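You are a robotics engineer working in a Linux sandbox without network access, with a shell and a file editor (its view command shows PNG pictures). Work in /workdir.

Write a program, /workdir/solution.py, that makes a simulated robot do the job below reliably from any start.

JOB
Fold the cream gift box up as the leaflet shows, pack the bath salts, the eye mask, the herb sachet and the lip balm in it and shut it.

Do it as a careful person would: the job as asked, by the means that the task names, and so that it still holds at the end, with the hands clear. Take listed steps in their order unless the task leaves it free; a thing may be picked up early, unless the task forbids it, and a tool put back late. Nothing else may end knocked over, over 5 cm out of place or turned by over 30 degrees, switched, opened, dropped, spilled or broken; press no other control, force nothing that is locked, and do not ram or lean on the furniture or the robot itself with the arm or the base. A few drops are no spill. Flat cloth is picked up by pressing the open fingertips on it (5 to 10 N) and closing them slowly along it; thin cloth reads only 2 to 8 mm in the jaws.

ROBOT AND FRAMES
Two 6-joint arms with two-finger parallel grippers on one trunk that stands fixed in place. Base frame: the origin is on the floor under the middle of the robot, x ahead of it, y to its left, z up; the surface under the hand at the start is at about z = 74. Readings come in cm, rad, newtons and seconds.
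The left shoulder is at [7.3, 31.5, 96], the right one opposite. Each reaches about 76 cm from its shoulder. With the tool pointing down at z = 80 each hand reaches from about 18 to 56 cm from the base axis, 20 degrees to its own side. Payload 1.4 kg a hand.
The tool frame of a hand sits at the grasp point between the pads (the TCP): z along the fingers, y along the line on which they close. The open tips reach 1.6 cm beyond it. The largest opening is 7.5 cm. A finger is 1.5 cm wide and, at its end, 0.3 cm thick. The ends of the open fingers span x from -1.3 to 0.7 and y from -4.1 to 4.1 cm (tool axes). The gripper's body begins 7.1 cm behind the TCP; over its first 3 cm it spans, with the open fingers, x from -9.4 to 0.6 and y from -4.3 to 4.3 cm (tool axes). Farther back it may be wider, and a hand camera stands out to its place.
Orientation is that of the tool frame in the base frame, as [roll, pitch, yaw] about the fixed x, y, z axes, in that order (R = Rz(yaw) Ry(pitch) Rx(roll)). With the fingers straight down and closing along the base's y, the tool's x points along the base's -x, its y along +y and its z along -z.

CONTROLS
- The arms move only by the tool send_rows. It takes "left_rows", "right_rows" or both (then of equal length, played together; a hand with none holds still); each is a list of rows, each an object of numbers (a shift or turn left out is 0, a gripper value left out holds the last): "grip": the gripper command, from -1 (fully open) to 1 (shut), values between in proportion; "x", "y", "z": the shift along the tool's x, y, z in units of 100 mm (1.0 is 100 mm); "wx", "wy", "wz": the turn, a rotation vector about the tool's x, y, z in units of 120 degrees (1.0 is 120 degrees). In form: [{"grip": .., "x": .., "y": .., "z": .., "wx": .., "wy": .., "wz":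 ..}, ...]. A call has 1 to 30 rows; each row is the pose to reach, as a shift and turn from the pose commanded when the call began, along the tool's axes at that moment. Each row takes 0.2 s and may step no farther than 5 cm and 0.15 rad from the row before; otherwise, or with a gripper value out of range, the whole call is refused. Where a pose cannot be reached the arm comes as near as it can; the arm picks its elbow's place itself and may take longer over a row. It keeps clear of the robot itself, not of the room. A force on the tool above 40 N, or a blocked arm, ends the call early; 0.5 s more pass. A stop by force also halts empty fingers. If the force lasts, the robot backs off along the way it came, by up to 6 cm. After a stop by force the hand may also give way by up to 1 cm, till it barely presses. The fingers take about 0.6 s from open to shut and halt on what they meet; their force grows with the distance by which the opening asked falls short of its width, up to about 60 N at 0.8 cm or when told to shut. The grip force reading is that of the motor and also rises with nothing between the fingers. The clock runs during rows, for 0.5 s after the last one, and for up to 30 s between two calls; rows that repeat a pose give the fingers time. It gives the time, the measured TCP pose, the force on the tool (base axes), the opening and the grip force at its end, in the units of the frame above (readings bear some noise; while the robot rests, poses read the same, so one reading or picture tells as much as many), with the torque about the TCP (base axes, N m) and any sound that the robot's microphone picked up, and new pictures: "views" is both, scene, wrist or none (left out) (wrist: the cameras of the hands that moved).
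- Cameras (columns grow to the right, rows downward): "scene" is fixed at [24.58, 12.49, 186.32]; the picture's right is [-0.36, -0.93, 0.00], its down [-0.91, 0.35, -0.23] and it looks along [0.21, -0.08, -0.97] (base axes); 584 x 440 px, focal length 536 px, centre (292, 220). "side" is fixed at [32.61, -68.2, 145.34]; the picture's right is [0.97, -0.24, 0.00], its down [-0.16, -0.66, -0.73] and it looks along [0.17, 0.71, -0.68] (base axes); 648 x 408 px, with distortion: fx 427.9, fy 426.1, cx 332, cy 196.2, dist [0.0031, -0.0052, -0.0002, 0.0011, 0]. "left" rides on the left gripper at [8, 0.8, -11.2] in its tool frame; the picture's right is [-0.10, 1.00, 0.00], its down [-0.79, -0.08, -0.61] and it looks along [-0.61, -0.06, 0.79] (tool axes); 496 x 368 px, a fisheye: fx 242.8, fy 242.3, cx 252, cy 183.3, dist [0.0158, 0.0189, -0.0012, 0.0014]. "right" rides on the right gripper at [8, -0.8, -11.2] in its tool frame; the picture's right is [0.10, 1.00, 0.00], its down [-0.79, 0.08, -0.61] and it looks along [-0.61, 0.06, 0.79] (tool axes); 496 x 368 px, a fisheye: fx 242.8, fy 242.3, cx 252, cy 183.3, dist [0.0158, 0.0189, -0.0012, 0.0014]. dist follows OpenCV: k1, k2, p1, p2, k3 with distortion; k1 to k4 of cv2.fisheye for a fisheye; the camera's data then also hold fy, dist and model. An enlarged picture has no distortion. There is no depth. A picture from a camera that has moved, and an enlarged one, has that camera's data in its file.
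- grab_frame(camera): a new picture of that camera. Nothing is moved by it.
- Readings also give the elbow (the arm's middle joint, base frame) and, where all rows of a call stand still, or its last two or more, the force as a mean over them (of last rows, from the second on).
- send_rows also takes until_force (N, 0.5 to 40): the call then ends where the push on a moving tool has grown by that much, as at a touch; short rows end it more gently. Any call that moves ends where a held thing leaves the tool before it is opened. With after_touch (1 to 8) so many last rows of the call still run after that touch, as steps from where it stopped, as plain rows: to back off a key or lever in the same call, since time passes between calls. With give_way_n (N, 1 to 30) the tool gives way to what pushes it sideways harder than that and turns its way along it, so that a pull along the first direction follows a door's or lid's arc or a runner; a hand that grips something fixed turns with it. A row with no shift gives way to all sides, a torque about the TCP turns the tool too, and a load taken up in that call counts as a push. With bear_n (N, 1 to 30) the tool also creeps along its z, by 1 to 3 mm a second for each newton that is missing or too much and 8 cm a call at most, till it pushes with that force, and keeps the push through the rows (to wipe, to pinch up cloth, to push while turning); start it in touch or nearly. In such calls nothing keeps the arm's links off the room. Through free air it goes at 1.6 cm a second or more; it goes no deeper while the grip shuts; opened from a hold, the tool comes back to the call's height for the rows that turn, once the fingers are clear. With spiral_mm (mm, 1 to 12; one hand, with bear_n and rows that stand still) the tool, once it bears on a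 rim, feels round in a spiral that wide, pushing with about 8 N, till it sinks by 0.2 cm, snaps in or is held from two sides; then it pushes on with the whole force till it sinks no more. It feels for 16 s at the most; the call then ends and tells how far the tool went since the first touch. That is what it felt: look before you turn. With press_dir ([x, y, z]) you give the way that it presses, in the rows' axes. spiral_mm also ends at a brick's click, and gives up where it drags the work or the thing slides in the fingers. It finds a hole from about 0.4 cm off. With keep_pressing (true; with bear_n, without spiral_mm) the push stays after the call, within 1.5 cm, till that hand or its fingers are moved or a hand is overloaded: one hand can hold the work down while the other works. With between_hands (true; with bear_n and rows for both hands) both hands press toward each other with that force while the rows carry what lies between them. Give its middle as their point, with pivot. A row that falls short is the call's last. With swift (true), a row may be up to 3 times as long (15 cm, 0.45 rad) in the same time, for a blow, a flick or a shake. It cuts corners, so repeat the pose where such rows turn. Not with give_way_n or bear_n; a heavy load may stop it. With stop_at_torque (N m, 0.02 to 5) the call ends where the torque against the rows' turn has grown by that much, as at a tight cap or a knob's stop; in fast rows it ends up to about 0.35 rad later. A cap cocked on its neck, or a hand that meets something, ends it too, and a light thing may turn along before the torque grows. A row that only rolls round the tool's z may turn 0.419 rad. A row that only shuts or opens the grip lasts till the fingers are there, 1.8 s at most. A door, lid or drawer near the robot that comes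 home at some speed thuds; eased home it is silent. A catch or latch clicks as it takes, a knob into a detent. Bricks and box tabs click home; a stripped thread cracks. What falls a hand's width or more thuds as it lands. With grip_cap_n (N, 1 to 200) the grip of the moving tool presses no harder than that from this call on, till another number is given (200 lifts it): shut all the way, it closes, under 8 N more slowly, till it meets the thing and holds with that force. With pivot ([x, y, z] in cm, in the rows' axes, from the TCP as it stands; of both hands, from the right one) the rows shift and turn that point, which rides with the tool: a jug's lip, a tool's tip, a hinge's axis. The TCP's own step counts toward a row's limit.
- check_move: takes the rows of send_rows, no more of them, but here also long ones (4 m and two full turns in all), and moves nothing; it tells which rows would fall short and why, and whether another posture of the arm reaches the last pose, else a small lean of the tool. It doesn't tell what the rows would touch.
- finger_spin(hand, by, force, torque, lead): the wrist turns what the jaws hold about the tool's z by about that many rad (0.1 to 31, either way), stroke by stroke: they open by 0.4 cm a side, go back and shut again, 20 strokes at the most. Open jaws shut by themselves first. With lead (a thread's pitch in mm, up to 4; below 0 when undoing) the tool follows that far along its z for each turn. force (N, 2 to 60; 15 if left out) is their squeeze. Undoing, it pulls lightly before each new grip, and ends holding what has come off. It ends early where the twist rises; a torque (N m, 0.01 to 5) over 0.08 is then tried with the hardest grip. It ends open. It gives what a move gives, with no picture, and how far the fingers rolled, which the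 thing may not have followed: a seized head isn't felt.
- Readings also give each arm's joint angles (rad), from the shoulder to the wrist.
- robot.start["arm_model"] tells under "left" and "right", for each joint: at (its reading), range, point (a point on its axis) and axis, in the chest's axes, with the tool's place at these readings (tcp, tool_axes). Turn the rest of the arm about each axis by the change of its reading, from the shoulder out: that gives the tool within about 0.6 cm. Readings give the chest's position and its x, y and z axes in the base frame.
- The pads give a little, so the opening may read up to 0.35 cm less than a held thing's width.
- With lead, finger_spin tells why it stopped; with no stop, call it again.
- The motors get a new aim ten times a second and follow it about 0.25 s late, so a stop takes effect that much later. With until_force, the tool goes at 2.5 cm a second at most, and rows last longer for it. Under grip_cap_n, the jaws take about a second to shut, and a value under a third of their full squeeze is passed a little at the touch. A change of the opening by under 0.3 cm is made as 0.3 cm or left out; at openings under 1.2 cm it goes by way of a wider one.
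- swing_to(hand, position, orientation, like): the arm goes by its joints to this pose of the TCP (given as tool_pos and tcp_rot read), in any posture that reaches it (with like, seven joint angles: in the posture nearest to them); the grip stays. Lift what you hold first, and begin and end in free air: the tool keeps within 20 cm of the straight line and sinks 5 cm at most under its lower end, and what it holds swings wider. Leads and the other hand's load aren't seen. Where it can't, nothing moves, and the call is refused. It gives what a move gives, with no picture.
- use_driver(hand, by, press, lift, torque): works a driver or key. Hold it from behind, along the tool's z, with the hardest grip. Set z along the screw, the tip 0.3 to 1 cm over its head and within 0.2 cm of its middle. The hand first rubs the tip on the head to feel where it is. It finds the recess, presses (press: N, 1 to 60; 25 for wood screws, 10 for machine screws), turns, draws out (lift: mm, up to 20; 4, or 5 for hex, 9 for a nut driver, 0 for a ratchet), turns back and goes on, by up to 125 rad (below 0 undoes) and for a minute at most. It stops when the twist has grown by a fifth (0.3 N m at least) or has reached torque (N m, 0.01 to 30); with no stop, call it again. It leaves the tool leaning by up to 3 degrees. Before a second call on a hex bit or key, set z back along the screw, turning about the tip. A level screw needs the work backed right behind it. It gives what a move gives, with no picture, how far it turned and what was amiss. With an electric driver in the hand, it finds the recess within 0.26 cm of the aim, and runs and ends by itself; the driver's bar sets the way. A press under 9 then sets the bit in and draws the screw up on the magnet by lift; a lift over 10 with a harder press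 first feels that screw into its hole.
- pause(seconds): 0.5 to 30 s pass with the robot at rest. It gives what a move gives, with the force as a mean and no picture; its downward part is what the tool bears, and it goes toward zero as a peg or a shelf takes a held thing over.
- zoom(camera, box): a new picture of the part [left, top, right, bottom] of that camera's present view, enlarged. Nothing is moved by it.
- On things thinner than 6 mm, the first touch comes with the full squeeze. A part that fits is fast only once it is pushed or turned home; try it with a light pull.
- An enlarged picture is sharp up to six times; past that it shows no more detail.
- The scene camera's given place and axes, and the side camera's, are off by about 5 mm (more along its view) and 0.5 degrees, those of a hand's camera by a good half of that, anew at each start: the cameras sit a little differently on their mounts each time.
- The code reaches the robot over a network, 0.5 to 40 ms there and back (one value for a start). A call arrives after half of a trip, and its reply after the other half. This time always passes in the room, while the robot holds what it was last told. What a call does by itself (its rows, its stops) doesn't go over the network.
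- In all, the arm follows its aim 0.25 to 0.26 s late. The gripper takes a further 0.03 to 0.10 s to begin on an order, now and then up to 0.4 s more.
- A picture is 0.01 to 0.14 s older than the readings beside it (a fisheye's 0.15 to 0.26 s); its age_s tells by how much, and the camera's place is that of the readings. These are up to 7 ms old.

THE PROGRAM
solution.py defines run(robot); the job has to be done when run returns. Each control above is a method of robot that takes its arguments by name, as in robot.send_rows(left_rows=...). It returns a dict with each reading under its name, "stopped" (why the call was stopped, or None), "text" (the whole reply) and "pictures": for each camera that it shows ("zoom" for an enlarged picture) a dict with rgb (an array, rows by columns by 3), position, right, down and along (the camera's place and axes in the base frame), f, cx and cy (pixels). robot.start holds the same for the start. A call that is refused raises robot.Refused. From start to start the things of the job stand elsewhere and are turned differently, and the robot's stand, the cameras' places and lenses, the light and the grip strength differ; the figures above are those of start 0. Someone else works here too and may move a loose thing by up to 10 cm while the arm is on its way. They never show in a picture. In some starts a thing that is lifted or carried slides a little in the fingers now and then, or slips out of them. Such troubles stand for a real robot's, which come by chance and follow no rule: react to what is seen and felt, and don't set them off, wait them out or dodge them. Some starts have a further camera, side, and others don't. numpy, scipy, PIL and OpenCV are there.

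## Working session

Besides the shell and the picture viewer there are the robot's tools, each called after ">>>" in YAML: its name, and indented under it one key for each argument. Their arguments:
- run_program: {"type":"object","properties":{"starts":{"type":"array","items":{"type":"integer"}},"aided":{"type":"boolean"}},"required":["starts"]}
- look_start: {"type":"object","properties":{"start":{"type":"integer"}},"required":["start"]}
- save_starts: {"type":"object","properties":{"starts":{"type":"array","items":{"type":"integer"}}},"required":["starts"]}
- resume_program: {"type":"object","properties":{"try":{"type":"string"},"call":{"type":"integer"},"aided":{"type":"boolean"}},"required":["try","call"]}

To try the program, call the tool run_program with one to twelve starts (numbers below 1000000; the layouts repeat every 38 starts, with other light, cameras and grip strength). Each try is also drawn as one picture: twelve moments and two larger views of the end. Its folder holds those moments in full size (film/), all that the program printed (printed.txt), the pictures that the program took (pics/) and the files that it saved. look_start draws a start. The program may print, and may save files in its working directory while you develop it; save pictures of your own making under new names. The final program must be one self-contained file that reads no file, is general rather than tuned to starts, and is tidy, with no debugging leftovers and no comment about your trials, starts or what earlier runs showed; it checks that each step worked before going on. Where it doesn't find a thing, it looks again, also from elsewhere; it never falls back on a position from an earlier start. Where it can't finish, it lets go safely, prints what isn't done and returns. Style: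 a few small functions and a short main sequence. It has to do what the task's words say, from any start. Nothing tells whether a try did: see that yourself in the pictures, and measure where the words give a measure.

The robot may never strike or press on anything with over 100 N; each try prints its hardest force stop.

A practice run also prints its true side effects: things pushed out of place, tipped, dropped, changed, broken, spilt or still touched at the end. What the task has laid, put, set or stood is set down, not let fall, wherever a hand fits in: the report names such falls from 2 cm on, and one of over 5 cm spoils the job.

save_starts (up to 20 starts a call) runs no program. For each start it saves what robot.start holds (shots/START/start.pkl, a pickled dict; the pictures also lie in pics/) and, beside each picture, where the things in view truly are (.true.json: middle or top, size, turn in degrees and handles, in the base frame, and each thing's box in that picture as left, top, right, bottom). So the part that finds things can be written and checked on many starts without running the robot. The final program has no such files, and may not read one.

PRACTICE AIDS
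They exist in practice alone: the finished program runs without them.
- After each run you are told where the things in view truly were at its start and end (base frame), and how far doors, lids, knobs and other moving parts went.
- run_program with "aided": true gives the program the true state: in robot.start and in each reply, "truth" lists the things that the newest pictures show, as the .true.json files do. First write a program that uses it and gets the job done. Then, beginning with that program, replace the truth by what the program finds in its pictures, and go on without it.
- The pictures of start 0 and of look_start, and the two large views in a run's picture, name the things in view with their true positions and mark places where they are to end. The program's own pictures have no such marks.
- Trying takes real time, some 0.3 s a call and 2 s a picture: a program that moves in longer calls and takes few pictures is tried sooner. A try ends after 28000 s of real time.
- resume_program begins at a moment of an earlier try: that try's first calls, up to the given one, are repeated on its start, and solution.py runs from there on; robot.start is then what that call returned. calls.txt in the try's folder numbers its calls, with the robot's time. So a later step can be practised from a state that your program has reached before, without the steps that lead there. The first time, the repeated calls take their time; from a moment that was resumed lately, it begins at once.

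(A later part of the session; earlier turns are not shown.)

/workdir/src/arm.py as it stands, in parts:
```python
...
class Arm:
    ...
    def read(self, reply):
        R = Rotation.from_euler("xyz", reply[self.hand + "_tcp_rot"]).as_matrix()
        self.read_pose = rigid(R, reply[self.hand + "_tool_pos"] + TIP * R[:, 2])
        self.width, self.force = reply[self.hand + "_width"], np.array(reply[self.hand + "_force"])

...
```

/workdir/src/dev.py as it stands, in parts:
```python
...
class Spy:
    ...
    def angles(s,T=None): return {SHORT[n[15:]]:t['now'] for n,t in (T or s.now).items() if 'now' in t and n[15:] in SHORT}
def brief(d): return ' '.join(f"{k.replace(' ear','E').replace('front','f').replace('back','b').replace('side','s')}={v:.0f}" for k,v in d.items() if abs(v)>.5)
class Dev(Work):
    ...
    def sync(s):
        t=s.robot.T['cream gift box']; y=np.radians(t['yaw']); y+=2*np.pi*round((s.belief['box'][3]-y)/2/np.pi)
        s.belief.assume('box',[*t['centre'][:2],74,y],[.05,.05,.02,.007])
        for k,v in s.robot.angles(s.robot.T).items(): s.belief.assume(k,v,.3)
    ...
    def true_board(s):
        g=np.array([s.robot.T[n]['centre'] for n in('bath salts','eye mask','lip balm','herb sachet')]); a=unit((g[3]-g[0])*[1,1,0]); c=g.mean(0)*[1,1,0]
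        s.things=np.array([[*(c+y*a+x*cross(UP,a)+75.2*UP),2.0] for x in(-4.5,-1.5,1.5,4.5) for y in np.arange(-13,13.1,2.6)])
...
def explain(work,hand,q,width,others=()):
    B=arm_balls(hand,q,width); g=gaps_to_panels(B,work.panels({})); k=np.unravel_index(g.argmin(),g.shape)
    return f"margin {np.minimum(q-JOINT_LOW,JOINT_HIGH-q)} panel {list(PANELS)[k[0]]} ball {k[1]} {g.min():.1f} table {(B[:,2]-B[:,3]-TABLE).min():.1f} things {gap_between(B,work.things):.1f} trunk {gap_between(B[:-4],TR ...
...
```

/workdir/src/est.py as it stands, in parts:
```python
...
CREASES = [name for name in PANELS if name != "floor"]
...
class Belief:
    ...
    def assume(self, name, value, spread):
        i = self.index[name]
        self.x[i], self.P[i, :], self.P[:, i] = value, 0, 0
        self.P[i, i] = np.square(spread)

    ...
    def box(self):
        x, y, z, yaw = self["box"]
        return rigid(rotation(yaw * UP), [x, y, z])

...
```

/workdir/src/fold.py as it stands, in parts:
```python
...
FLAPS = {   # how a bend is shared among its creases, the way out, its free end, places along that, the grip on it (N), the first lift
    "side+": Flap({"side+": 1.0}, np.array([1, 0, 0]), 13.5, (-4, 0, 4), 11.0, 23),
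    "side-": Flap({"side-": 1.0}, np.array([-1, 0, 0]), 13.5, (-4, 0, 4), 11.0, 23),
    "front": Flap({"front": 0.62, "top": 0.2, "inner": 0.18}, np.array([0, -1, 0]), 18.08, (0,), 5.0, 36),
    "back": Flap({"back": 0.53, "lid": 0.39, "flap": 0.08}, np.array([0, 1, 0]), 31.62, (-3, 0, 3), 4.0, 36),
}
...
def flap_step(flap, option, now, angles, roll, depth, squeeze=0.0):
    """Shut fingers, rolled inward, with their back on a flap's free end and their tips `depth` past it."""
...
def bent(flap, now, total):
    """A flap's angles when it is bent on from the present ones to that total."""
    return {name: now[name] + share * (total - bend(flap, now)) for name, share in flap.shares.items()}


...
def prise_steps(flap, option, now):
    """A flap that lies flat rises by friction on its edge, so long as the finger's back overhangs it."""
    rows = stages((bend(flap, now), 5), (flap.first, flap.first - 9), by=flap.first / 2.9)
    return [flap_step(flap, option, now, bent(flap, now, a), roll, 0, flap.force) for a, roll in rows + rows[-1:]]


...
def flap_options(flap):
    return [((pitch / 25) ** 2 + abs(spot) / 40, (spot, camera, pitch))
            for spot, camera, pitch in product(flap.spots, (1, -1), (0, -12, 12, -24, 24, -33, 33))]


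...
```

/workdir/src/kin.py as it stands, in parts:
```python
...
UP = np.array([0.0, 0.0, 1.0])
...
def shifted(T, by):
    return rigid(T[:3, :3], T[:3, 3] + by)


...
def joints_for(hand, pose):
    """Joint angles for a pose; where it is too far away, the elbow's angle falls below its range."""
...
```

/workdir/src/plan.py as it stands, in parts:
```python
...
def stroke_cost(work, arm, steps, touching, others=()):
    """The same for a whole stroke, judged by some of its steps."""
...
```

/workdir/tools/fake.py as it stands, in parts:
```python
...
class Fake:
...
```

```bash
cd /workdir && cat src/dev.py src/m1.py src/cam.py src/est.py
```

```text
import pickle, base64, time
np.set_printoptions(precision=2,suppress=True,linewidth=170)
SHORT={'right side':'side+','left side':'side-','right front ear':'front ear+','left front ear':'front ear-','right back ear':'back ear+','left back ear':'back ear-','front wall':'front','wall top':'top','inner wall':'inner','back wall':'back','lid':'lid','right lid wing':'wing+','left lid wing':'wing-','lid flap':'flap'}
class Spy:
    def __init__(s,robot): s.r=robot; s.start=robot.start; s.T={}; s.n=0; s.log=[]; s.Refused=robot.Refused; s.clock=0; s.note(robot.start)
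    def note(s,r):
        s.now={t['name']:t for t in r.get('truth',[])}; s.T.update(s.now); s.clock=r.get('clock',s.clock); s.last=r
        for k,v in r.items():
            if any(w in k for w in('sound','heard','micro','click','thud')): print('  !!',s.n,k,v)
        s.log.append({'n':s.n,**{k:v for k,v in r.items() if k not in('pictures','text')}})
    def __getattr__(s,name):
        def f(**kw):
            r=getattr(s.r,name)(**kw); s.n+=1; s.note(r); return r
        return f
    def angles(s,T=None): return {SHORT[n[15:]]:t['now'] for n,t in (T or s.now).items() if 'now' in t and n[15:] in SHORT}
def brief(d): return ' '.join(f"{k.replace(' ear','E').replace('front','f').replace('back','b').replace('side','s')}={v:.0f}" for k,v in d.items() if abs(v)>.5)
class Dev(Work):
    verbose=True
    def __init__(s,robot):
        Work.__init__(s,Spy(robot)); s.views=[]; s.marks={}; s.t0=time.time()
        s.cams={k:{a:b for a,b in v.items() if a!='rgb'}|{'shape':v['rgb'].shape} for k,v in robot.start.get('pictures',{}).items()}
        if STATE:
            d=pickle.loads(base64.b64decode(STATE)); s.belief.x,s.belief.P,s.things,s.cams,s.robot.n,s.robot.T=d['x'],d['P'],d['things'],d['cams'],d['n'],d['T']
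            for a,v in zip(s.arms,d['arms']): a.__dict__.update(v)
            s.__dict__.update(d.get('more',{})); s.holder=next((a for a in s.arms if a.hand==d['holder']),None)
    def mark(s,name):
        s.marks[name]=dict(holder=s.holder and s.holder.hand,x=s.belief.x.copy(),P=s.belief.P.copy(),things=s.things,cams=s.cams,n=s.robot.n,T=dict(s.robot.T),arms=[{k:v for k,v in a.__dict__.items() if k not in('robot','belief')} for a in s.arms],
            more={k:v for k,v in s.__dict__.items() if k in('edge','gifts','board','leaflet','packed')})
        t=s.robot.T.get('cream gift box',{})
        print(f'== {name} call {s.robot.n} t={s.robot.clock:.0f} real {time.time()-s.t0:.0f} box',t.get('centre'),t.get('yaw'),t.get('tilt'),brief(s.robot.angles(s.robot.T)))
    def save(s): pickle.dump(dict(log=s.robot.log,marks=s.marks,views=s.views,joints=JOINTS),open('log.pkl','wb'))
    def zoom(s,cam='scene',c=(0,3,2),half=15):
        pic=s.cams[cam]; P=carry(s.belief.box,c)
        u=pixels(pic,carry(inverse(camera_pose(pic)),P)); k=half*pic['f']/np.linalg.norm(P-pic['position']); H,W=pic['shape'][:2]
        return s.robot.zoom(camera=cam,box=[int(v) for v in (max(0,u[0]-k*W/H),max(0,u[1]-k),min(W,u[0]+k*W/H),min(H,u[1]+k))])['pictures']['zoom']
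    def sync(s):
        t=s.robot.T['cream gift box']; y=np.radians(t['yaw']); y+=2*np.pi*round((s.belief['box'][3]-y)/2/np.pi)
        s.belief.assume('box',[*t['centre'][:2],74,y],[.05,.05,.02,.007])
        for k,v in s.robot.angles(s.robot.T).items(): s.belief.assume(k,v,.3)
    def keep(s,pic,arm=None):
        s.views.append(dict(pic=pic,hand=arm and arm.hand,x=s.belief.x.copy(),P=s.belief.P.copy(),n=s.robot.n,T=dict(s.robot.T),arms=[{k:v for k,v in a.__dict__.items() if k not in('robot','belief')} for a in s.arms]))
    def look(s,arm=None):
        if arm: s.keep(s.robot.grab_frame(camera=arm.hand)['pictures'][arm.hand],arm)
        s.keep(s.zoom(c=(0,5,2),half=21)); s.sync()
    def local(s,a): return carry(inverse(s.belief.box),a.pose[:3,3])
    def note(s,arm,step,force):
        if s.verbose:
            A=s.robot.angles(); print('  ',s.robot.n,' '.join(f"{v:.0f}>{A.get(k,np.nan):.0f}" for k,v in step.angles.items()),s.local(arm),'lack',s.belief.box[:3,:3].T@arm.lack,'F',force.round(1))
    def calibrate(s,a):
        sg=SIDE[a.hand]
        for k,(v,R) in enumerate((((0,0,14),lean(sg*140,15,sg*160)),((-4,-sg*2,7),lean(sg*120,35,sg*120)),((5,-sg*2,7),lean(sg*70,20,sg*70)))):
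            T=rigid(R,carry(s.belief.box,v))
            if joint_margin(a.hand,T)<.08: print('skip',k); continue
            travel(s,a,T,7.5 if k==0 else 0); a.follow([a.wanted],hold=2)
            view=View(s.belief,s.robot.grab_frame(camera=a.hand)['pictures'][a.hand],a); fit_fingertips(view); fit_box(view)
        print(a.hand,(s.belief[a.hand]*1000).round(0),s.belief[a.hand+' camera'][:3]); park(s,a)
    def true_board(s):
        g=np.array([s.robot.T[n]['centre'] for n in('bath salts','eye mask','lip balm','herb sachet')]); a=unit((g[3]-g[0])*[1,1,0]); c=g.mean(0)*[1,1,0]
        s.things=np.array([[*(c+y*a+x*cross(UP,a)+75.2*UP),2.0] for x in(-4.5,-1.5,1.5,4.5) for y in np.arange(-13,13.1,2.6)])
    def begin(s):
        s.sync(); s.true_board()
        for a in s.arms: park(s,a)
        for a in s.arms: s.calibrate(a)
        s.zoom(); s.sync()
_share=share_out
def share_out(*a):
    t=time.time(); p=_share(*a); print('  plan',p[0].hand,p[1],'pin',*(['stay'] if p[2] is None else [p[2][:2,3],(-p[2][:3,2]).round(2),p[2][:3,0].round(1)]),f'{time.time()-t:.1f}s'); return p
def steps_run(robot,todo):
    w=Dev(robot); names=[n for n,_ in todo]
    try:
        for name,f in todo[names.index(FROM)+1 if FROM else 0:]:
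            f(w); w.mark(name)
            if name==UNTIL: break
    except Trouble as e: print('TROUBLE',e); w.mark('trouble')
    finally: w.save()
def explain(work,hand,q,width,others=()):
    B=arm_balls(hand,q,width); g=gaps_to_panels(B,work.panels({})); k=np.unravel_index(g.argmin(),g.shape)
    return f"margin {np.minimum(q-JOINT_LOW,JOINT_HIGH-q)} panel {list(PANELS)[k[0]]} ball {k[1]} {g.min():.1f} table {(B[:,2]-B[:,3]-TABLE).min():.1f} things {gap_between(B,work.things):.1f} trunk {gap_between(B[:-4],TRUNK):.1f} other {[round(gap_between(B[:-4],o),1) for o in others]}"
_travel=travel
def travel(work,arm,pose,width=None):
    try: _travel(work,arm,pose,width)
    except Trouble as e:
        if 'clear way' in str(e):
            for T in(arm.goal,pose): print('   ',T[:3,3],explain(work,arm.hand,joints_for(arm.hand,T),arm.width,[bulk(work.other(arm))]))
        raise

_play=play; JOINTS=[]
def play(scripts,**o):
    before={a:joints_for(a.hand,a.read_pose) for a in scripts}; _play(scripts,**o)
    for a in scripts: JOINTS.append((a.robot.n,a.hand,before[a],joints_for(a.hand,a.read_pose),joints_for(a.hand,a.aim),a.wanted,a.lead,a.push,a.force))
TODO=([('begin',Dev.begin)]+[(n,lambda w,n=n:fold_flap(w,n,side_steps,push_over,lambda a:a[n]>72)) for n in('side-','side+')]
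      +[(n.replace(' ',''),lambda w,n=n:fold_ear(w,n)) for n in('back ear+','back ear-','front ear-','front ear+')]
      +[('front',lambda w:fold_flap(w,'front',roll_steps,roll_over,lambda a:a['front']+a['top']+a['inner']>255)),
        ('back',lambda w:fold_flap(w,'back',lid_steps,push_over,lambda a:a['back']+a['lid']>35))])
def run(robot): steps_run(robot,TODO)


# ---------------------------------------------------------------- cameras

def camera_pose(pic):
    return rigid(np.column_stack([pic["right"], pic["down"], pic["along"]]), pic["position"])


def pixels(pic, c):
    """Pixel indices (column, row) of points given in the camera's own axes."""
    z = np.maximum(c[..., 2], 1e-6)
    if pic.get("model") == "fisheye":
        r = np.hypot(c[..., 0], c[..., 1]) + 1e-9
        a = np.arctan2(r, c[..., 2])
        k = pic["dist"]
        scale = a * (1 + a ** 2 * (k[0] + a ** 2 * (k[1] + a ** 2 * (k[2] + a ** 2 * k[3])))) / r
        x, y = c[..., 0] * scale, c[..., 1] * scale
    else:
        x, y = c[..., 0] / z, c[..., 1] / z
    return np.stack([x * pic["f"] + pic["cx"] - 0.5, y * pic.get("fy", pic["f"]) + pic["cy"] - 0.5], -1)


def sample(image, uv):
    uv = np.asarray(uv, np.float32)
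    flat = uv.reshape(-1, uv.shape[-2], 2) if uv.ndim > 2 else uv[None]
    out = cv2.remap(image, flat, None, cv2.INTER_LINEAR, borderMode=cv2.BORDER_REPLICATE)
    return out.reshape(uv.shape[:-1] + image.shape[2:])


# ---------------------------------------------------------------- what is known, and how well

CREASES = [name for name in PANELS if name != "floor"]
MOUNT = [0.3] * 3 + [0.007] * 3
SPREAD = {"left": [0.03] * 6, "right": [0.03] * 6, "left camera": MOUNT, "right camera": MOUNT,
          "scene camera": [0.6, 0.6, 1.2] + [0.01] * 3, "sway": [0.08] * 3 + [0.004] * 3,
          "box": [2.0, 2.0, 0.05, 0.1], "creases": [0.2] * len(CREASES)}


class Belief:
    """Kalman estimate of the joints' offsets, the cameras' mounts, the box's place and its creases' angles."""

    def __init__(self):
        ends = np.cumsum([len(s) for s in SPREAD.values()])
        self.index = {name: np.arange(end - len(s), end) for (name, s), end in zip(SPREAD.items(), ends)}
        self.index.update({name: self.index["creases"][[k]] for k, name in enumerate(CREASES)})
        self.x = np.zeros(ends[-1])
        self.P = np.diag(np.concatenate(list(SPREAD.values())) ** 2)

    def __getitem__(self, name):
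        return self.x[self.index[name]]

    def assume(self, name, value, spread):
        i = self.index[name]
        self.x[i], self.P[i, :], self.P[:, i] = value, 0, 0
        self.P[i, i] = np.square(spread)

    def doubt(self, name, spread):
        self.P[self.index[name], self.index[name]] += np.square(spread)

    def slopes(self, predict, names):
        """The prediction, and how it changes with each of the unknowns named."""
        base = predict()
        J = np.zeros((*base.shape, len(self.x)))
        for i in np.concatenate([self.index[name] for name in names]):
            self.x[i] += 1e-4
            J[..., i] = (predict() - base) / 1e-4
            self.x[i] -= 1e-4
        return base, J

    def fuse(self, before, J, miss, noise, slack=0.0):
        """One step of a robust update of the estimate `before`. Returns the covariance that goes with it."""
        miss = miss + J @ (self.x - before)
        step, prior = self.x - before, np.linalg.inv(self.P)
        for wide in (4.0, 2.0, 1.0, 1.0):
            weight = 1 / noise ** 2 / (1 + ((miss - J @ step) / (wide * np.maximum(slack, noise))) ** 2)
            P = np.linalg.inv(prior + J.T @ (J * weight[:, None]))
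            step = P @ J.T @ (weight * miss)
        self.x = before + step
        return P

    def learn(self, predict, names, seen, noise):
        base, J = self.slopes(predict, names)
        spread = np.sqrt(((J @ self.P) * J).sum(1))
        self.P = self.fuse(self.x.copy(), J, seen - base, np.full(len(J), noise), spread)

    @property
    def box(self):
        x, y, z, yaw = self["box"]
        return rigid(rotation(yaw * UP), [x, y, z])

    @property
    def angles(self):
        return dict(zip(CREASES, self["creases"]))


class View:
    """A picture together with the way its camera's true pose follows from the belief."""

    def __init__(self, belief, pic, arm=None):
        self.belief, self.pic, self.arm = belief, pic, arm
        self.name = arm.hand if arm else "scene"
        self.q = arm.q if arm else None
        self.mount = inverse(arm.read_pose) @ camera_pose(pic) if arm else camera_pose(pic)
        self.unknowns = [self.name + " camera"] + ([self.name, "sway"] if arm else [])
        rgb = cv2.GaussianBlur(pic["rgb"].astype(np.float32), (0, 0), 0.7)
        self.light = rgb.mean(2)
        self.warmth = (rgb[..., 0] - rgb[..., 2]) / (self.light + 10)

    def on_hand(self):
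        return self.mount @ nudge(self.belief[self.name + " camera"])

    def camera(self):
        if not self.arm:
            return self.on_hand()
        return self.arm.true_pose(self.q) @ nudge(self.belief["sway"]) @ self.on_hand()

    def pixels(self, points):
        return pixels(self.pic, carry(inverse(self.camera()), points))


def outline_samples():
    """Points along the panels' edges in the flat blank: panel number, place and outward direction."""
    found = []
    for k, (_, _, _, outline) in enumerate(PANELS.values()):
        corners = np.array(outline, float)
        sign = np.sign(cv2.contourArea(corners.astype(np.float32), True))
        for a, b in zip(corners, np.roll(corners, -1, 0)):
            along = unit(b - a)
            for s in np.arange(0.3, np.linalg.norm(b - a) - 0.2, 0.5):
                found.append([k, *(a + s * along), CARD / 2, sign * along[1], -sign * along[0], 0])
    found = np.array(found)
    return found[:, 0].astype(int), found[:, 1:4], found[:, 4:]


EDGE_PANEL, EDGE_POINT, EDGE_OUT = outline_samples()


def panel_poses(belief):
    return belief.box @ np.array(list(folded(belief.angles).values()))


def place(poses, points):
    return np.einsum("nij,nj->ni", poses[:, :3, :3], points) + poses[:, :3, 3]


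def first_hits(poses, eye, points):
    """For rays from the eye through the points, where each first meets a panel (1 is at the point), and which."""
    nearest, which = np.full(len(points), np.inf), np.full(len(points), -1)
    for k, (T, mask) in enumerate(zip(poses, PANEL_MASKS)):
        e, p = carry(inverse(T), eye), carry(inverse(T), points)
        for face in (0.0, CARD):
            t = (face - e[2]) / (p[:, 2] - e[2] + 1e-9)
            cell = np.clip(((e + t[:, None] * (p - e))[:, :2] + 35) * 10, 0, 699).astype(int)
            hit = (mask[cell[:, 1], cell[:, 0]] > 0) & (t > 0) & (t < nearest)
            nearest[hit], which[hit] = t[hit], k
    return nearest, which


PANEL_MASKS = [cv2.fillPoly(np.zeros((700, 700), np.uint8), [((np.array(o) + 35) * 160 - 8).astype(np.int32)], 1, shift=4)
               for _, _, _, o in PANELS.values()]


def outlines(view):
    """The edge points that show against the table: panel, place in the blank, and outward direction in the picture."""
    poses, eye = panel_poses(view.belief), view.camera()[:3, 3]
    T = poses[EDGE_PANEL]
    middle = place(T, EDGE_POINT)
    local_eye = np.einsum("nji,nj->ni", T[:, :3, :3], eye - middle)
    far_face = -np.sign(local_eye[:, 2]) * np.sign((local_eye * EDGE_OUT).sum(1))
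    points = EDGE_POINT + far_face[:, None] * UP * CARD / 2
    along = np.cross(UP, EDGE_OUT)
    across = np.cross(along, local_eye)
    across *= (np.sign((across * EDGE_OUT).sum(1)) / np.linalg.norm(across, axis=1))[:, None]
    uv = view.pixels(place(T, points))
    tangent = view.pixels(place(T, points + 0.05 * along)) - uv
    normal = tangent[:, ::-1] * [1, -1] / (np.linalg.norm(tangent, axis=1)[:, None] + 1e-9)
    normal *= np.sign((normal * (view.pixels(place(T, points + 0.05 * across)) - uv)).sum(1))[:, None]
    clear = np.all([first_hits(poses, eye, place(T, points + gap * across))[1] < 0 for gap in (0.2, 0.7)], 0)
    size = np.array(view.light.shape[::-1])
    keep = clear & np.all((uv > 6) & (uv < size - 6), 1) & (carry(inverse(view.camera()), middle)[:, 2] > 2)
    return EDGE_PANEL[keep], points[keep], normal[keep]


def nearest_edges(view, uv, normal, reach):
    """How far out along each normal the card ends in the picture, and whether it does."""
    s = np.arange(-reach.max() - 3, reach.max() + 3.01, 0.5)
    line = uv[:, None] + normal[:, None] * s[None, :, None]
    warmth, light = sample(view.warmth, line), sample(view.light, line)
    drop = (warmth[:, :-4] - warmth[:, 4:]) * (np.minimum(light[:, :-4], light[:, 4:]) > 55)
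    k = (drop * (np.abs(s[2:-2]) <= reach[:, None]))[:, 1:-1].argmax(1) + 1
    a, b, c = (drop[np.arange(len(k)), k + d] for d in (-1, 0, 1))
    return s[2:-2][k] + 0.25 * np.clip((a - c) / (a - 2 * b + c - 1e-9), -1, 1), b > 0.1


def fit_box(view):
    """Brings the belief in line with the box's outline in a picture. Returns the share of it that was found."""
    belief = view.belief
    belief.assume("sway", 0, SPREAD["sway"])
    before, P, share = belief.x.copy(), belief.P, 0.0
    for most in (25, 14, 8, 4, 3):
        panel, points, normal = outlines(view)
        if len(panel) < 10:
            return 0.0
        uv, J = belief.slopes(lambda: view.pixels(place(panel_poses(belief)[panel], points)),
                              view.unknowns + ["box", "creases"])
        J = np.einsum("ni,nij->nj", normal, J)
        reach = np.clip(2.5 * np.sqrt(((J @ belief.P) * J).sum(1)), 3, most)
        miss, found = nearest_edges(view, uv, normal, reach)
        P = belief.fuse(before, J[found], miss[found], np.ones(found.sum()), reach[found] / 4)
        share = np.mean(found & (np.abs(miss) < 1.5))
    belief.P = P
    return share


def fit_fingertips(view):
    """Learns where the hand camera sits from the dark fingertips against the card."""
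    half = view.arm.width / 2 + 0.17
    tips = np.array([[0.6, y, 0.03] for y in ((-half, half) if half > 2 else (0.0,))])

    def predict():
        return pixels(view.pic, carry(inverse(view.on_hand()), tips)).ravel()

    seen = []
    for u, v in predict().reshape(-1, 2):
        grid = np.stack(np.meshgrid(u + np.arange(-18, 18, 0.25), v + np.arange(-18, 30, 0.25)), -1)
        patch = sample(view.light, grid)
        dark = patch < np.mean(np.percentile(patch, [5, 70]))
        count, labels = cv2.connectedComponents(dark.astype(np.uint8))
        rows, columns = np.nonzero(labels == np.argmax(np.bincount(labels[-1], dark[-1], count)))
        if np.percentile(patch, 70) < 2 * np.percentile(patch, 5) or not 8 < rows.min() < 150:
            return False
        top = rows < rows.min() + 8
        seen += [grid[rows[top], columns[top], 0].mean(), grid[rows.min(), 0, 1]]
    view.seen = np.array(seen) - predict()
    view.belief.learn(predict, [view.name + " camera"], np.array(seen), 0.5)
    return True
```

```bash
cd /workdir; for f in mk t6 dry fake log lib mont layouts; do echo "--- $f"; cat tools/$f.py; done
```

```text
--- mk
"""mk.py main.py [until] [run from]"""
import sys,glob,pickle,base64,py_compile,os
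mods=os.environ.get('MODS','kin model cam est arm body plan fold').split()
a=sys.argv[1:]+[None]*4
src=''.join(open(f'/workdir/src/{m}.py').read() for m in mods)+open('/workdir/src/dev.py').read()+'\n'+open('/workdir/src/'+a[0]).read()
state=None
if a[2]:
    d=sorted(glob.glob('/workdir/runs/%03d_*'%int(a[2])))[0]; m=pickle.load(open(d+'/log.pkl','rb'))['marks'][a[3]]
    state=base64.b64encode(pickle.dumps(m)); print(os.path.basename(d),'call',m['n'])
open('/workdir/solution.py','w').write(src+f'\nUNTIL={a[1]!r}\nFROM={a[3]!r}\nSTATE={state!r}\n'); py_compile.compile('/workdir/solution.py',doraise=True)
--- t6
exec(open('/workdir/tools/dry.py').read())
exec(open('/workdir/src/m1.py').read())
def dry(w):
    w.verbose=False; w.look=lambda arm=None:None
    def wrap(f,final):
        def g(work,arm,*a):
            f(work,arm,*a)
            for k,v in a[-1][-1].angles.items(): work.belief.assume(k,max(work.belief[k][0],v if final else .64*(min(v,135)-10)),1)
        return g
    return wrap
wrap=None
for arg in sys.argv[1:]:
    s,*pose=map(float,arg.split(','))
    w=Dev(Fake(int(s))); w.sync(); w.true_board()
    if pose: w.belief.assume('box',[*pose[:2],74,np.radians(pose[2])],.1)
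    print(s,w.belief['box'])
    if wrap is None:
        wrap=dry(w); prise,push_over,twist,roll_over=wrap(prise,0),wrap(push_over,0),wrap(twist,0),wrap(roll_over,1)
    dry(w)
    for a in w.arms: park(w,a)
    for n,f in TODO[1:]:
        try: print(n,end=''); f(w)
        except Trouble as e: print(n,e); break
    print(w.robot.n,w.robot.clock)
--- dry
import os,sys,json,pickle,glob
sys.path.insert(0,'/workdir/tools')
from fake import Fake
from mont import mont
for _f in os.environ.get('MODS','kin model cam est arm body plan fold').split()+['dev']:
    exec(compile(open(f'/workdir/src/{_f}.py').read(),f'/workdir/src/{_f}.py','exec'),globals())
STATE=None
Arm.q=property(lambda s: s.wanted if hasattr(s,'wanted') else joints_for(s.hand,s.read_pose))
--- fake
"""dry run of solution.py with an ideal robot: fake.py START"""
import sys,json,pickle,numpy as np,copy
from scipy.spatial.transform import Rotation as Ro
class Fake:
    Refused=RuntimeError
    def __init__(s,start):
        s.start=pickle.load(open(f'/workdir/shots/{start}/start.pkl','rb')); s.truth=json.load(open(f'/workdir/shots/{start}/pics/000_scene.true.json'))['things']
        s.start['truth']=s.truth; s.st={k:v for k,v in s.start.items() if k not in('pictures','text')}
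    def send_rows(s,**kw):
        n=0
        for h in('left','right'):
            if h+'_rows' in kw:
                n=len(kw[h+'_rows']); assert n<=30
                r=kw[h+'_rows'][-1]; R=Ro.from_euler('xyz',s.st[h+'_tcp_rot'])
                s.st[h+'_tool_pos']=np.array(s.st[h+'_tool_pos'])+R.apply([r['x']*10,r['y']*10,r['z']*10])
                s.st[h+'_tcp_rot']=(R*Ro.from_rotvec(np.radians(120)*np.array([r['wx'],r['wy'],r['wz']]))).as_euler('xyz')
                if 'grip' in r: s.st[h+'_width']=(1-r['grip'])*3.75
        s.st['clock']+=.2*n+.5
        return dict(s.st,stopped=None)
    def pause(s,seconds): s.st['clock']+=seconds; return dict(s.st,stopped=None)
    def grab_frame(s,camera): return dict(s.start)
    def zoom(s,camera,box): return dict(s.st,pictures={'zoom':s.start['pictures'][camera]})
--- log
from lib import *
d=sorted(glob.glob('runs/%03d_*'%int(sys.argv[1])))[0]
L=pickle.load(open(d+'/log.pkl','rb'))['log']; T={}
for r in L:
    k=r['n']
    T.update({t['name']:t for t in r.get('truth',[])})
    if int(sys.argv[2])<=k<=int(sys.argv[3]) and 'cream gift box' in T:
        o=[]; Tb=truthT(T)
        for h in sys.argv[4:] or SIDE:
            if h+'_tcp_rot' not in r: continue
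            R=Rotation.from_euler('xyz',r[h+'_tcp_rot']).as_matrix()
            o+=[carry(inverse(Tb),r[h+'_tool_pos']+TIP*R[:,2]),(Tb[:3,:3].T@r[h+'_force']).round(1),r[h+'_width']]
        b=T['cream gift box']
        print(k,r.get('clock'),*o,b['centre'],b['yaw'],b['tilt'],{n[15:]:t['now'] for n,t in T.items() if abs(t.get('now',0))>.5} if os.environ.get('A') else '')
--- lib
import sys,json,glob,pickle,os
sys.path.insert(0,'/workdir/tools')
from mont import mont
for _f in os.environ.get('MODS','kin model cam est arm').split():
    exec(open(f'/workdir/src/{_f}.py').read())
np.set_printoptions(precision=2,suppress=True,linewidth=170)
def load(f):
    p={k:(np.array(v) if isinstance(v,list) else v) for k,v in json.load(open(f[:-4]+'.json')).items()}
    p['rgb']=np.ascontiguousarray(cv2.imread(f)[...,::-1]); return p
def truthT(T):
    if isinstance(T,list): T={t['name']:t for t in T}
    t=T['cream gift box']; return rigid(turn(UP,t['yaw']),[*t['centre'][:2],74.0])

class FakeRobot:
    def __init__(s,start): s.start=start
--- mont
import sys, cv2, numpy as np
def mont(files, out, cols=3, scale=1.0, labels=None):
    ims=[cv2.imread(f) if isinstance(f,str) else f for f in files]
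    h=max(i.shape[0] for i in ims); w=max(i.shape[1] for i in ims)
    rows=(len(ims)+cols-1)//cols
    M=np.zeros((rows*h,cols*w,3),np.uint8)
    for k,i in enumerate(ims):
        r,c=divmod(k,cols)
        M[r*h:r*h+i.shape[0],c*w:c*w+i.shape[1]]=i
        t=labels[k] if labels else (files[k][-28:] if isinstance(files[k],str) else str(k))
        cv2.putText(M,t,(c*w+3,r*h+14),cv2.FONT_HERSHEY_SIMPLEX,0.45,(0,255,255),1)
    if scale!=1: M=cv2.resize(M,None,fx=scale,fy=scale,interpolation=cv2.INTER_AREA if scale<1 else cv2.INTER_CUBIC)
    cv2.imwrite(out,M)
if __name__=='__main__':
    mont(sys.argv[4:],sys.argv[1],int(sys.argv[2]),float(sys.argv[3]))
--- layouts
from lib import *
ims=[]
for s in range(38):
    p=load(f'shots/{s}/pics/000_scene.png')
    S=2.2
    X,Y=np.meshgrid(np.arange(100,5,-1/S),np.arange(62,-72,-1/S),indexing='ij')
    P=np.stack([X,Y,X*0+74],-1)
    im=sample(p['rgb'],pixels(p,carry(np.linalg.inv(camera_pose(p)),P.reshape(-1,3)).reshape(P.shape)))[...,::-1].copy()
    for y in (30,-30): cv2.circle(im,(int((62-y)*S),int((100-6)*S)),4,(0,0,255),-1)
    for x in (20,40,60): cv2.line(im,(0,int((100-x)*S)),(12,int((100-x)*S)),(0,255,0))
    ims.append(im)
mont(ims[:20],'v/a.png',5,1,[str(i) for i in range(20)])
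mont(ims[20:],'v/b.png',5,1,[str(i) for i in range(20,38)])
```

View /workdir/start0/pics/000_scene.png

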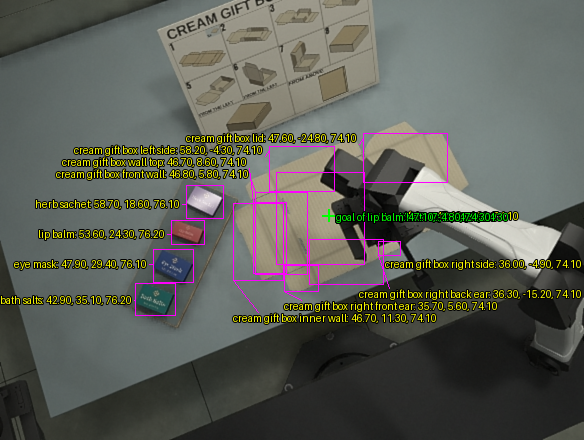

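```bash
cd /workdir && cat > tools/t7.py <<'EOF'
exec(open('/workdir/tools/dry.py').read())
s=int(sys.argv[1]); name=sys.argv[2]
w=Dev(Fake(s)); w.sync(); w.true_board(); print(w.belief['box'])
for k in CREASES:
    if 'side' in k or 'ear' in k: w.belief.assume(k,80,1)
if name=='back':
    for k in('front','top','inner'): w.belief.assume(k,90,1)
flap=FLAPS[name]; flat=dict.fromkeys(CREASES,0.0); mk={'front':roll_steps,'back':lid_steps}[name]
for arm in w.arms:
  for c,option in flap_options(flap):
    if option[0]!=0 or abs(option[2]) not in(0,24): continue
    start=flap_step(flap, option, flat, bent(flap, flat, 0), 0, 0)
    steps=[start._replace(pose=shifted(start.pose, 1.5 * flap.out + UP))] + prise_steps(flap, option, flat)[::4]+ mk(flap, option, bent(flap, flat, 10), 0.8)[::-3]
    cs=[stroke_cost(w,arm,[st],flap.shares)[0] for st in steps]
    print(arm.hand,option,np.array(cs))
    if len(sys.argv)>3 and option[2]==0:
        for st,c in zip(steps,cs):
            if c==np.inf:
                w2=w.belief.x.copy()
                for k,v in st.angles.items(): w.belief.assume(k,v,1)
                print('   ',brief(st.angles),explain(w,arm.hand,joints_for(arm.hand,w.belief.box@st.pose),st.width)); w.belief.x=w2
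EOF
python3 tools/t7.py 37 front v; python3 tools/t7.py 2 back v
```

```text
[34.3  -6.1  74.    3.07]
left (0, 1, 0) [inf inf inf inf inf inf inf inf inf]
     margin [ 2.45  1.61  0.83  1.07  1.54 -0.59] panel inner ball 0 2.3 table 2.2 things -0.6 trunk 13.0 other []
     margin [ 2.37  1.52  0.92  1.02  1.46 -0.5 ] panel inner ball 0 0.9 table 1.2 things 0.4 trunk 12.8 other []
    f=22 top=7 inner=6 margin [ 2.18  1.39  1.3   0.48  1.2  -0.26] panel inner ball 0 0.9 table 5.9 things 4.7 trunk 12.3 other []
    f=92 top=90 inner=90 margin [ 2.15  1.4   1.24  0.84  1.51 -0.28] panel inner ball 5 -0.3 table 2.9 things 10.7 trunk 12.4 other []
    f=92 top=63 inner=63 margin [ 2.23  1.53  1.03  1.11  1.35 -0.34] panel front ball 15 0.3 table 3.6 things 9.7 trunk 12.1 other []
    f=92 top=38 inner=38 margin [ 2.3   1.65  0.9   1.23  1.19 -0.39] panel inner ball 2 1.2 table 5.2 things 8.9 trunk 11.9 other []
    f=83 top=22 inner=22 margin [ 2.31  1.73  0.94  1.11  1.19 -0.39] panel inner ball 0 1.0 table 9.2 things 13.0 trunk 11.5 other []
    f=57 top=15 inner=15 margin [ 2.4   1.79  0.89  1.03  1.23 -0.5 ] panel inner ball 0 0.2 table 9.3 things 9.9 trunk 11.8 other []
    f=28 top=7 inner=7 margin [ 2.43  1.72  0.87  0.98  1.41 -0.56] panel inner ball 2 0.3 table 6.2 things 4.4 trunk 12.2 other []
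left (0, 1, -24) [inf inf inf inf inf inf inf inf inf]
left (0, 1, 24) [inf inf inf inf inf inf inf inf inf]
left (0, -1, 0) [ inf  inf 0.    inf 0.61 0.   0.   0.   0.  ]
     margin [2.56 1.39 1.23 0.89 1.54 1.67] panel inner ball 15 2.3 table 2.2 things -0.6 trunk 11.4 other []
     margin [2.49 1.32 1.31 0.85 1.46 1.6 ] panel inner ball 17 0.9 table 1.2 things 0.4 trunk 11.5 other []
    f=92 top=90 inner=90 margin [2.29 1.19 1.07 0.66 1.51 1.4 ] panel inner ball 18 -0.3 table 2.9 things 10.7 trunk 10.4 other []
left (0, -1, -24) [ inf  inf 0.   0.16 0.   0.   0.   0.02 0.  ]
left (0, -1, 24) [ inf  inf  inf  inf  inf 0.3  0.   0.19 0.15]
right (0, 1, 0) [ inf  inf  inf  inf  inf  inf  inf  inf 0.99]
     margin [1.97 0.9  0.54 0.44 1.54 0.04] panel inner ball 0 2.3 table 2.2 things -0.6 trunk 12.1 other []
     margin [2.   1.05 0.87 0.71 1.5  0.01] panel inner ball 2 0.9 table 1.2 things 0.4 trunk 11.6 other []
    f=22 top=7 inner=6 margin [ 2.09  1.41  1.25  1.25  1.29 -0.03] panel inner ball 2 0.9 table 5.9 things 4.7 trunk 11.6 other []
    f=92 top=90 inner=90 margin [ 2.11  1.36  1.31  0.86  1.52 -0.11] panel inner ball 3 -0.3 table 2.9 things 10.7 trunk 12.4 other []
    f=92 top=63 inner=63 margin [ 2.06  1.21  1.08  0.47  1.41 -0.04] panel front ball 17 0.3 table 3.6 things 9.7 trunk 12.1 other []
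    f=92 top=38 inner=38 margin [2.02 1.04 0.74 0.11 1.33 0.02] panel inner ball 0 1.2 table 5.2 things 8.9 trunk 11.9 other []
    f=83 top=22 inner=22 margin [2.02 1.08 0.68 0.02 1.33 0.02] panel inner ball 2 1.0 table 9.2 things 13.0 trunk 11.5 other []
    f=57 top=15 inner=15 margin [ 1.99  0.91  0.34 -0.1   1.38  0.04] panel inner ball 2 0.2 table 9.3 things 9.9 trunk 11.8 other []
right (0, 1, -24) [ inf  inf 0.19  inf  inf 0.72 0.41 0.41 0.34]
right (0, 1, 24) [inf inf inf inf inf inf inf inf inf]
right (0, -1, 0) [ inf  inf 0.    inf 0.61  inf  inf  inf  inf]
     margin [ 2.11  0.58 -0.24 -0.01  1.54  1.08] panel inner ball 15 5.1 table 5.4 things 3.0 trunk 9.8 other []
     margin [2.15 0.79 0.36 0.45 1.48 1.12] panel inner ball 15 0.9 table 1.2 things 0.4 trunk 11.5 other []
    f=92 top=90 inner=90 margin [2.28 1.18 1.05 0.7  1.51 1.25] panel inner ball 20 -0.3 table 2.9 things 10.7 trunk 10.4 other []
    f=92 top=38 inner=38 margin [ 2.18  0.63 -0.09 -0.27  1.27  1.1 ] panel inner ball 17 1.2 table 5.2 things 8.9 trunk 10.5 other []
    f=83 top=22 inner=22 margin [ 2.17  0.68 -0.16 -0.38  1.28  1.1 ] panel inner ball 15 1.3 table 10.3 things 14.1 trunk 10.1 other []
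    f=57 top=15 inner=15 margin [ 2.14  0.68 -0.35 -0.53  1.33  1.07] panel inner ball 0 5.4 table 14.5 things 16.3 trunk 9.2 other []
    f=28 top=7 inner=7 margin [ 2.12  0.65 -0.3  -0.26  1.46  1.09] panel inner ball 0 4.7 table 10.5 things 9.6 trunk 9.0 other []
right (0, -1, -24) [ inf  inf 0.   0.16 0.   0.   0.   0.15 0.  ]
right (0, -1, 24) [ inf  inf 0.19  inf  inf  inf  inf  inf  inf]
[ 36.   -15.1   74.    -2.86]
left (0, 1, 0) [inf inf inf inf inf inf]
     margin [ 1.97  0.54 -3.61  0.14  1.54  0.73] panel front ball 52 20.8 table -11.1 things 26.8 trunk -6.4 other []
     margin [ 1.98  0.53 -3.15 -0.42  1.51  0.74] panel front ear+ ball 52 20.5 table 0.3 things 26.4 trunk -7.6 other []
    b=19 lid=14 flap=3 margin [ 2.01  0.67 -1.86 -1.28  1.41  0.74] panel front ear+ ball 52 21.5 table 23.9 things 28.8 trunk 6.0 other []
    b=56 lid=41 flap=8 margin [ 2.03  0.8  -2.4  -0.4   1.41  0.76] panel front ear+ ball 52 22.1 table 20.7 things 31.4 trunk -1.2 other []
    b=34 lid=25 flap=5 margin [ 1.98  0.73 -3.61  0.68  1.44  0.73] panel front ear+ ball 52 21.5 table -8.8 things 29.2 trunk -6.9 other []
    b=12 lid=9 flap=2 margin [ 1.97  0.61 -3.7   0.41  1.51  0.73] panel front ear+ ball 52 21.1 table -12.7 things 27.4 trunk -5.4 other []
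left (0, 1, -24) [inf inf inf inf inf inf]
left (0, 1, 24) [inf inf inf inf inf inf]
left (0, -1, 0) [inf inf inf inf inf inf]
     margin [ 1.87  0.54 -3.4  -0.08  1.54  0.35] panel front ear+ ball 52 20.5 table -6.0 things 26.5 trunk -8.7 other []
     margin [ 1.87  0.53 -2.93 -0.63  1.52  0.34] panel front ear+ ball 52 20.5 table 5.6 things 28.4 trunk -8.0 other []
    b=19 lid=14 flap=3 margin [ 1.89  0.68 -1.65 -1.06  1.46  0.34] panel front ear+ ball 52 20.9 table 24.0 things 30.8 trunk 10.1 other []
    b=56 lid=41 flap=8 margin [ 1.9   0.81 -2.19 -0.59  1.46  0.33] panel front ear+ ball 52 21.5 table 25.1 things 33.4 trunk 0.6 other []
    b=34 lid=25 flap=5 margin [ 1.88  0.73 -3.39  0.48  1.48  0.35] panel front ear+ ball 52 21.0 table -4.0 things 29.2 trunk -9.3 other []
    b=12 lid=9 flap=2 margin [ 1.87  0.62 -3.49  0.2   1.52  0.35] panel front ear+ ball 52 20.6 table -7.9 things 26.5 trunk -8.4 other []
left (0, -1, -24) [inf inf inf inf inf inf]
left (0, -1, 24) [inf inf inf inf inf inf]
right (0, 1, 0) [0.   0.   0.   0.78  inf 0.  ]
    b=34 lid=25 flap=5 margin [ 2.33  1.32  0.69 -0.02  1.22  1.49] panel flap ball 45 -0.6 table 19.2 things 43.4 trunk 21.5 other []
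right (0, 1, -24) [ inf  inf 0.82  inf  inf  inf]
right (0, 1, 24) [ 0.  0.  0.  0. inf  0.]
right (0, -1, 0) [inf inf inf inf inf inf]
     margin [ 2.1   1.34  1.31  0.85  1.54 -0.32] panel flap ball 15 2.3 table 2.2 things 47.5 trunk 21.3 other []
     margin [ 2.16  1.39  1.17  1.01  1.47 -0.38] panel flap ball 17 0.9 table 1.2 things 44.7 trunk 19.7 other []
    b=19 lid=14 flap=3 margin [ 2.4   1.77  0.98  0.93  1.12 -0.58] panel flap ball 17 0.9 table 13.1 things 41.4 trunk 18.8 other []
    b=56 lid=41 flap=8 margin [ 2.52  1.7   1.32  0.14  1.13 -0.71] panel flap ball 17 0.7 table 22.9 things 36.4 trunk 17.9 other []
    b=34 lid=25 flap=5 margin [ 2.2   1.63  1.18  0.12  1.25 -0.39] panel flap ball 45 -0.6 table 19.2 things 44.0 trunk 19.9 other []
    b=12 lid=9 flap=2 margin [ 2.11  1.46  1.31  0.58  1.45 -0.33] panel flap ball 15 0.2 table 8.4 things 48.0 trunk 21.3 other []
right (0, -1, -24) [inf inf inf inf inf inf]
right (0, -1, 24) [inf inf inf inf inf inf]
```

```bash
cd /workdir && time python3 tools/t6.py 2 2>&1 | tail -20 && python3 tools/mk.py m1.py front
```

```text
2.0 [ 36.   -15.1   74.    -2.86]
side-  plan right (0, -1, 0) pin [ 3.  -2.5] [ 0.39 -0.33  0.86] [-0.6 -0.8 -0. ] 3.0s
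side+  plan right (0, 1, 0) pin [-3.  -2.5] [ 0.01 -0.37  0.93] [ 0.7 -0.6 -0.3] 6.0s
backear+  plan right (1, 0, 0, 145) pin [ -4.  -15.5] [-0.15 -0.14  0.98] [-0.7 -0.7 -0.2] 0.5s
backear-  plan right (1, 0, 0, 145) pin stay 0.5s
frontear-  plan right (-1, 0, 0, 145) pin [  4.  -15.5] [ 0.16 -0.34  0.93] [-0.9 -0.4  0. ] 1.2s
frontear+  plan right (-1, 0, 0, 145) pin [ -4.  -15.5] [-0.14 -0.35  0.93] [ 0.9 -0.4 -0. ] 1.2s
front  plan left (0, -1, -12) pin [3.  2.5] [0.21 0.31 0.93] [ 0.8 -0.6 -0. ] 6.9s
backback the hands find no room for it
171 342.40000000000015
real	0m21.394s
user	0m21.477s
sys	0m0.091s
```

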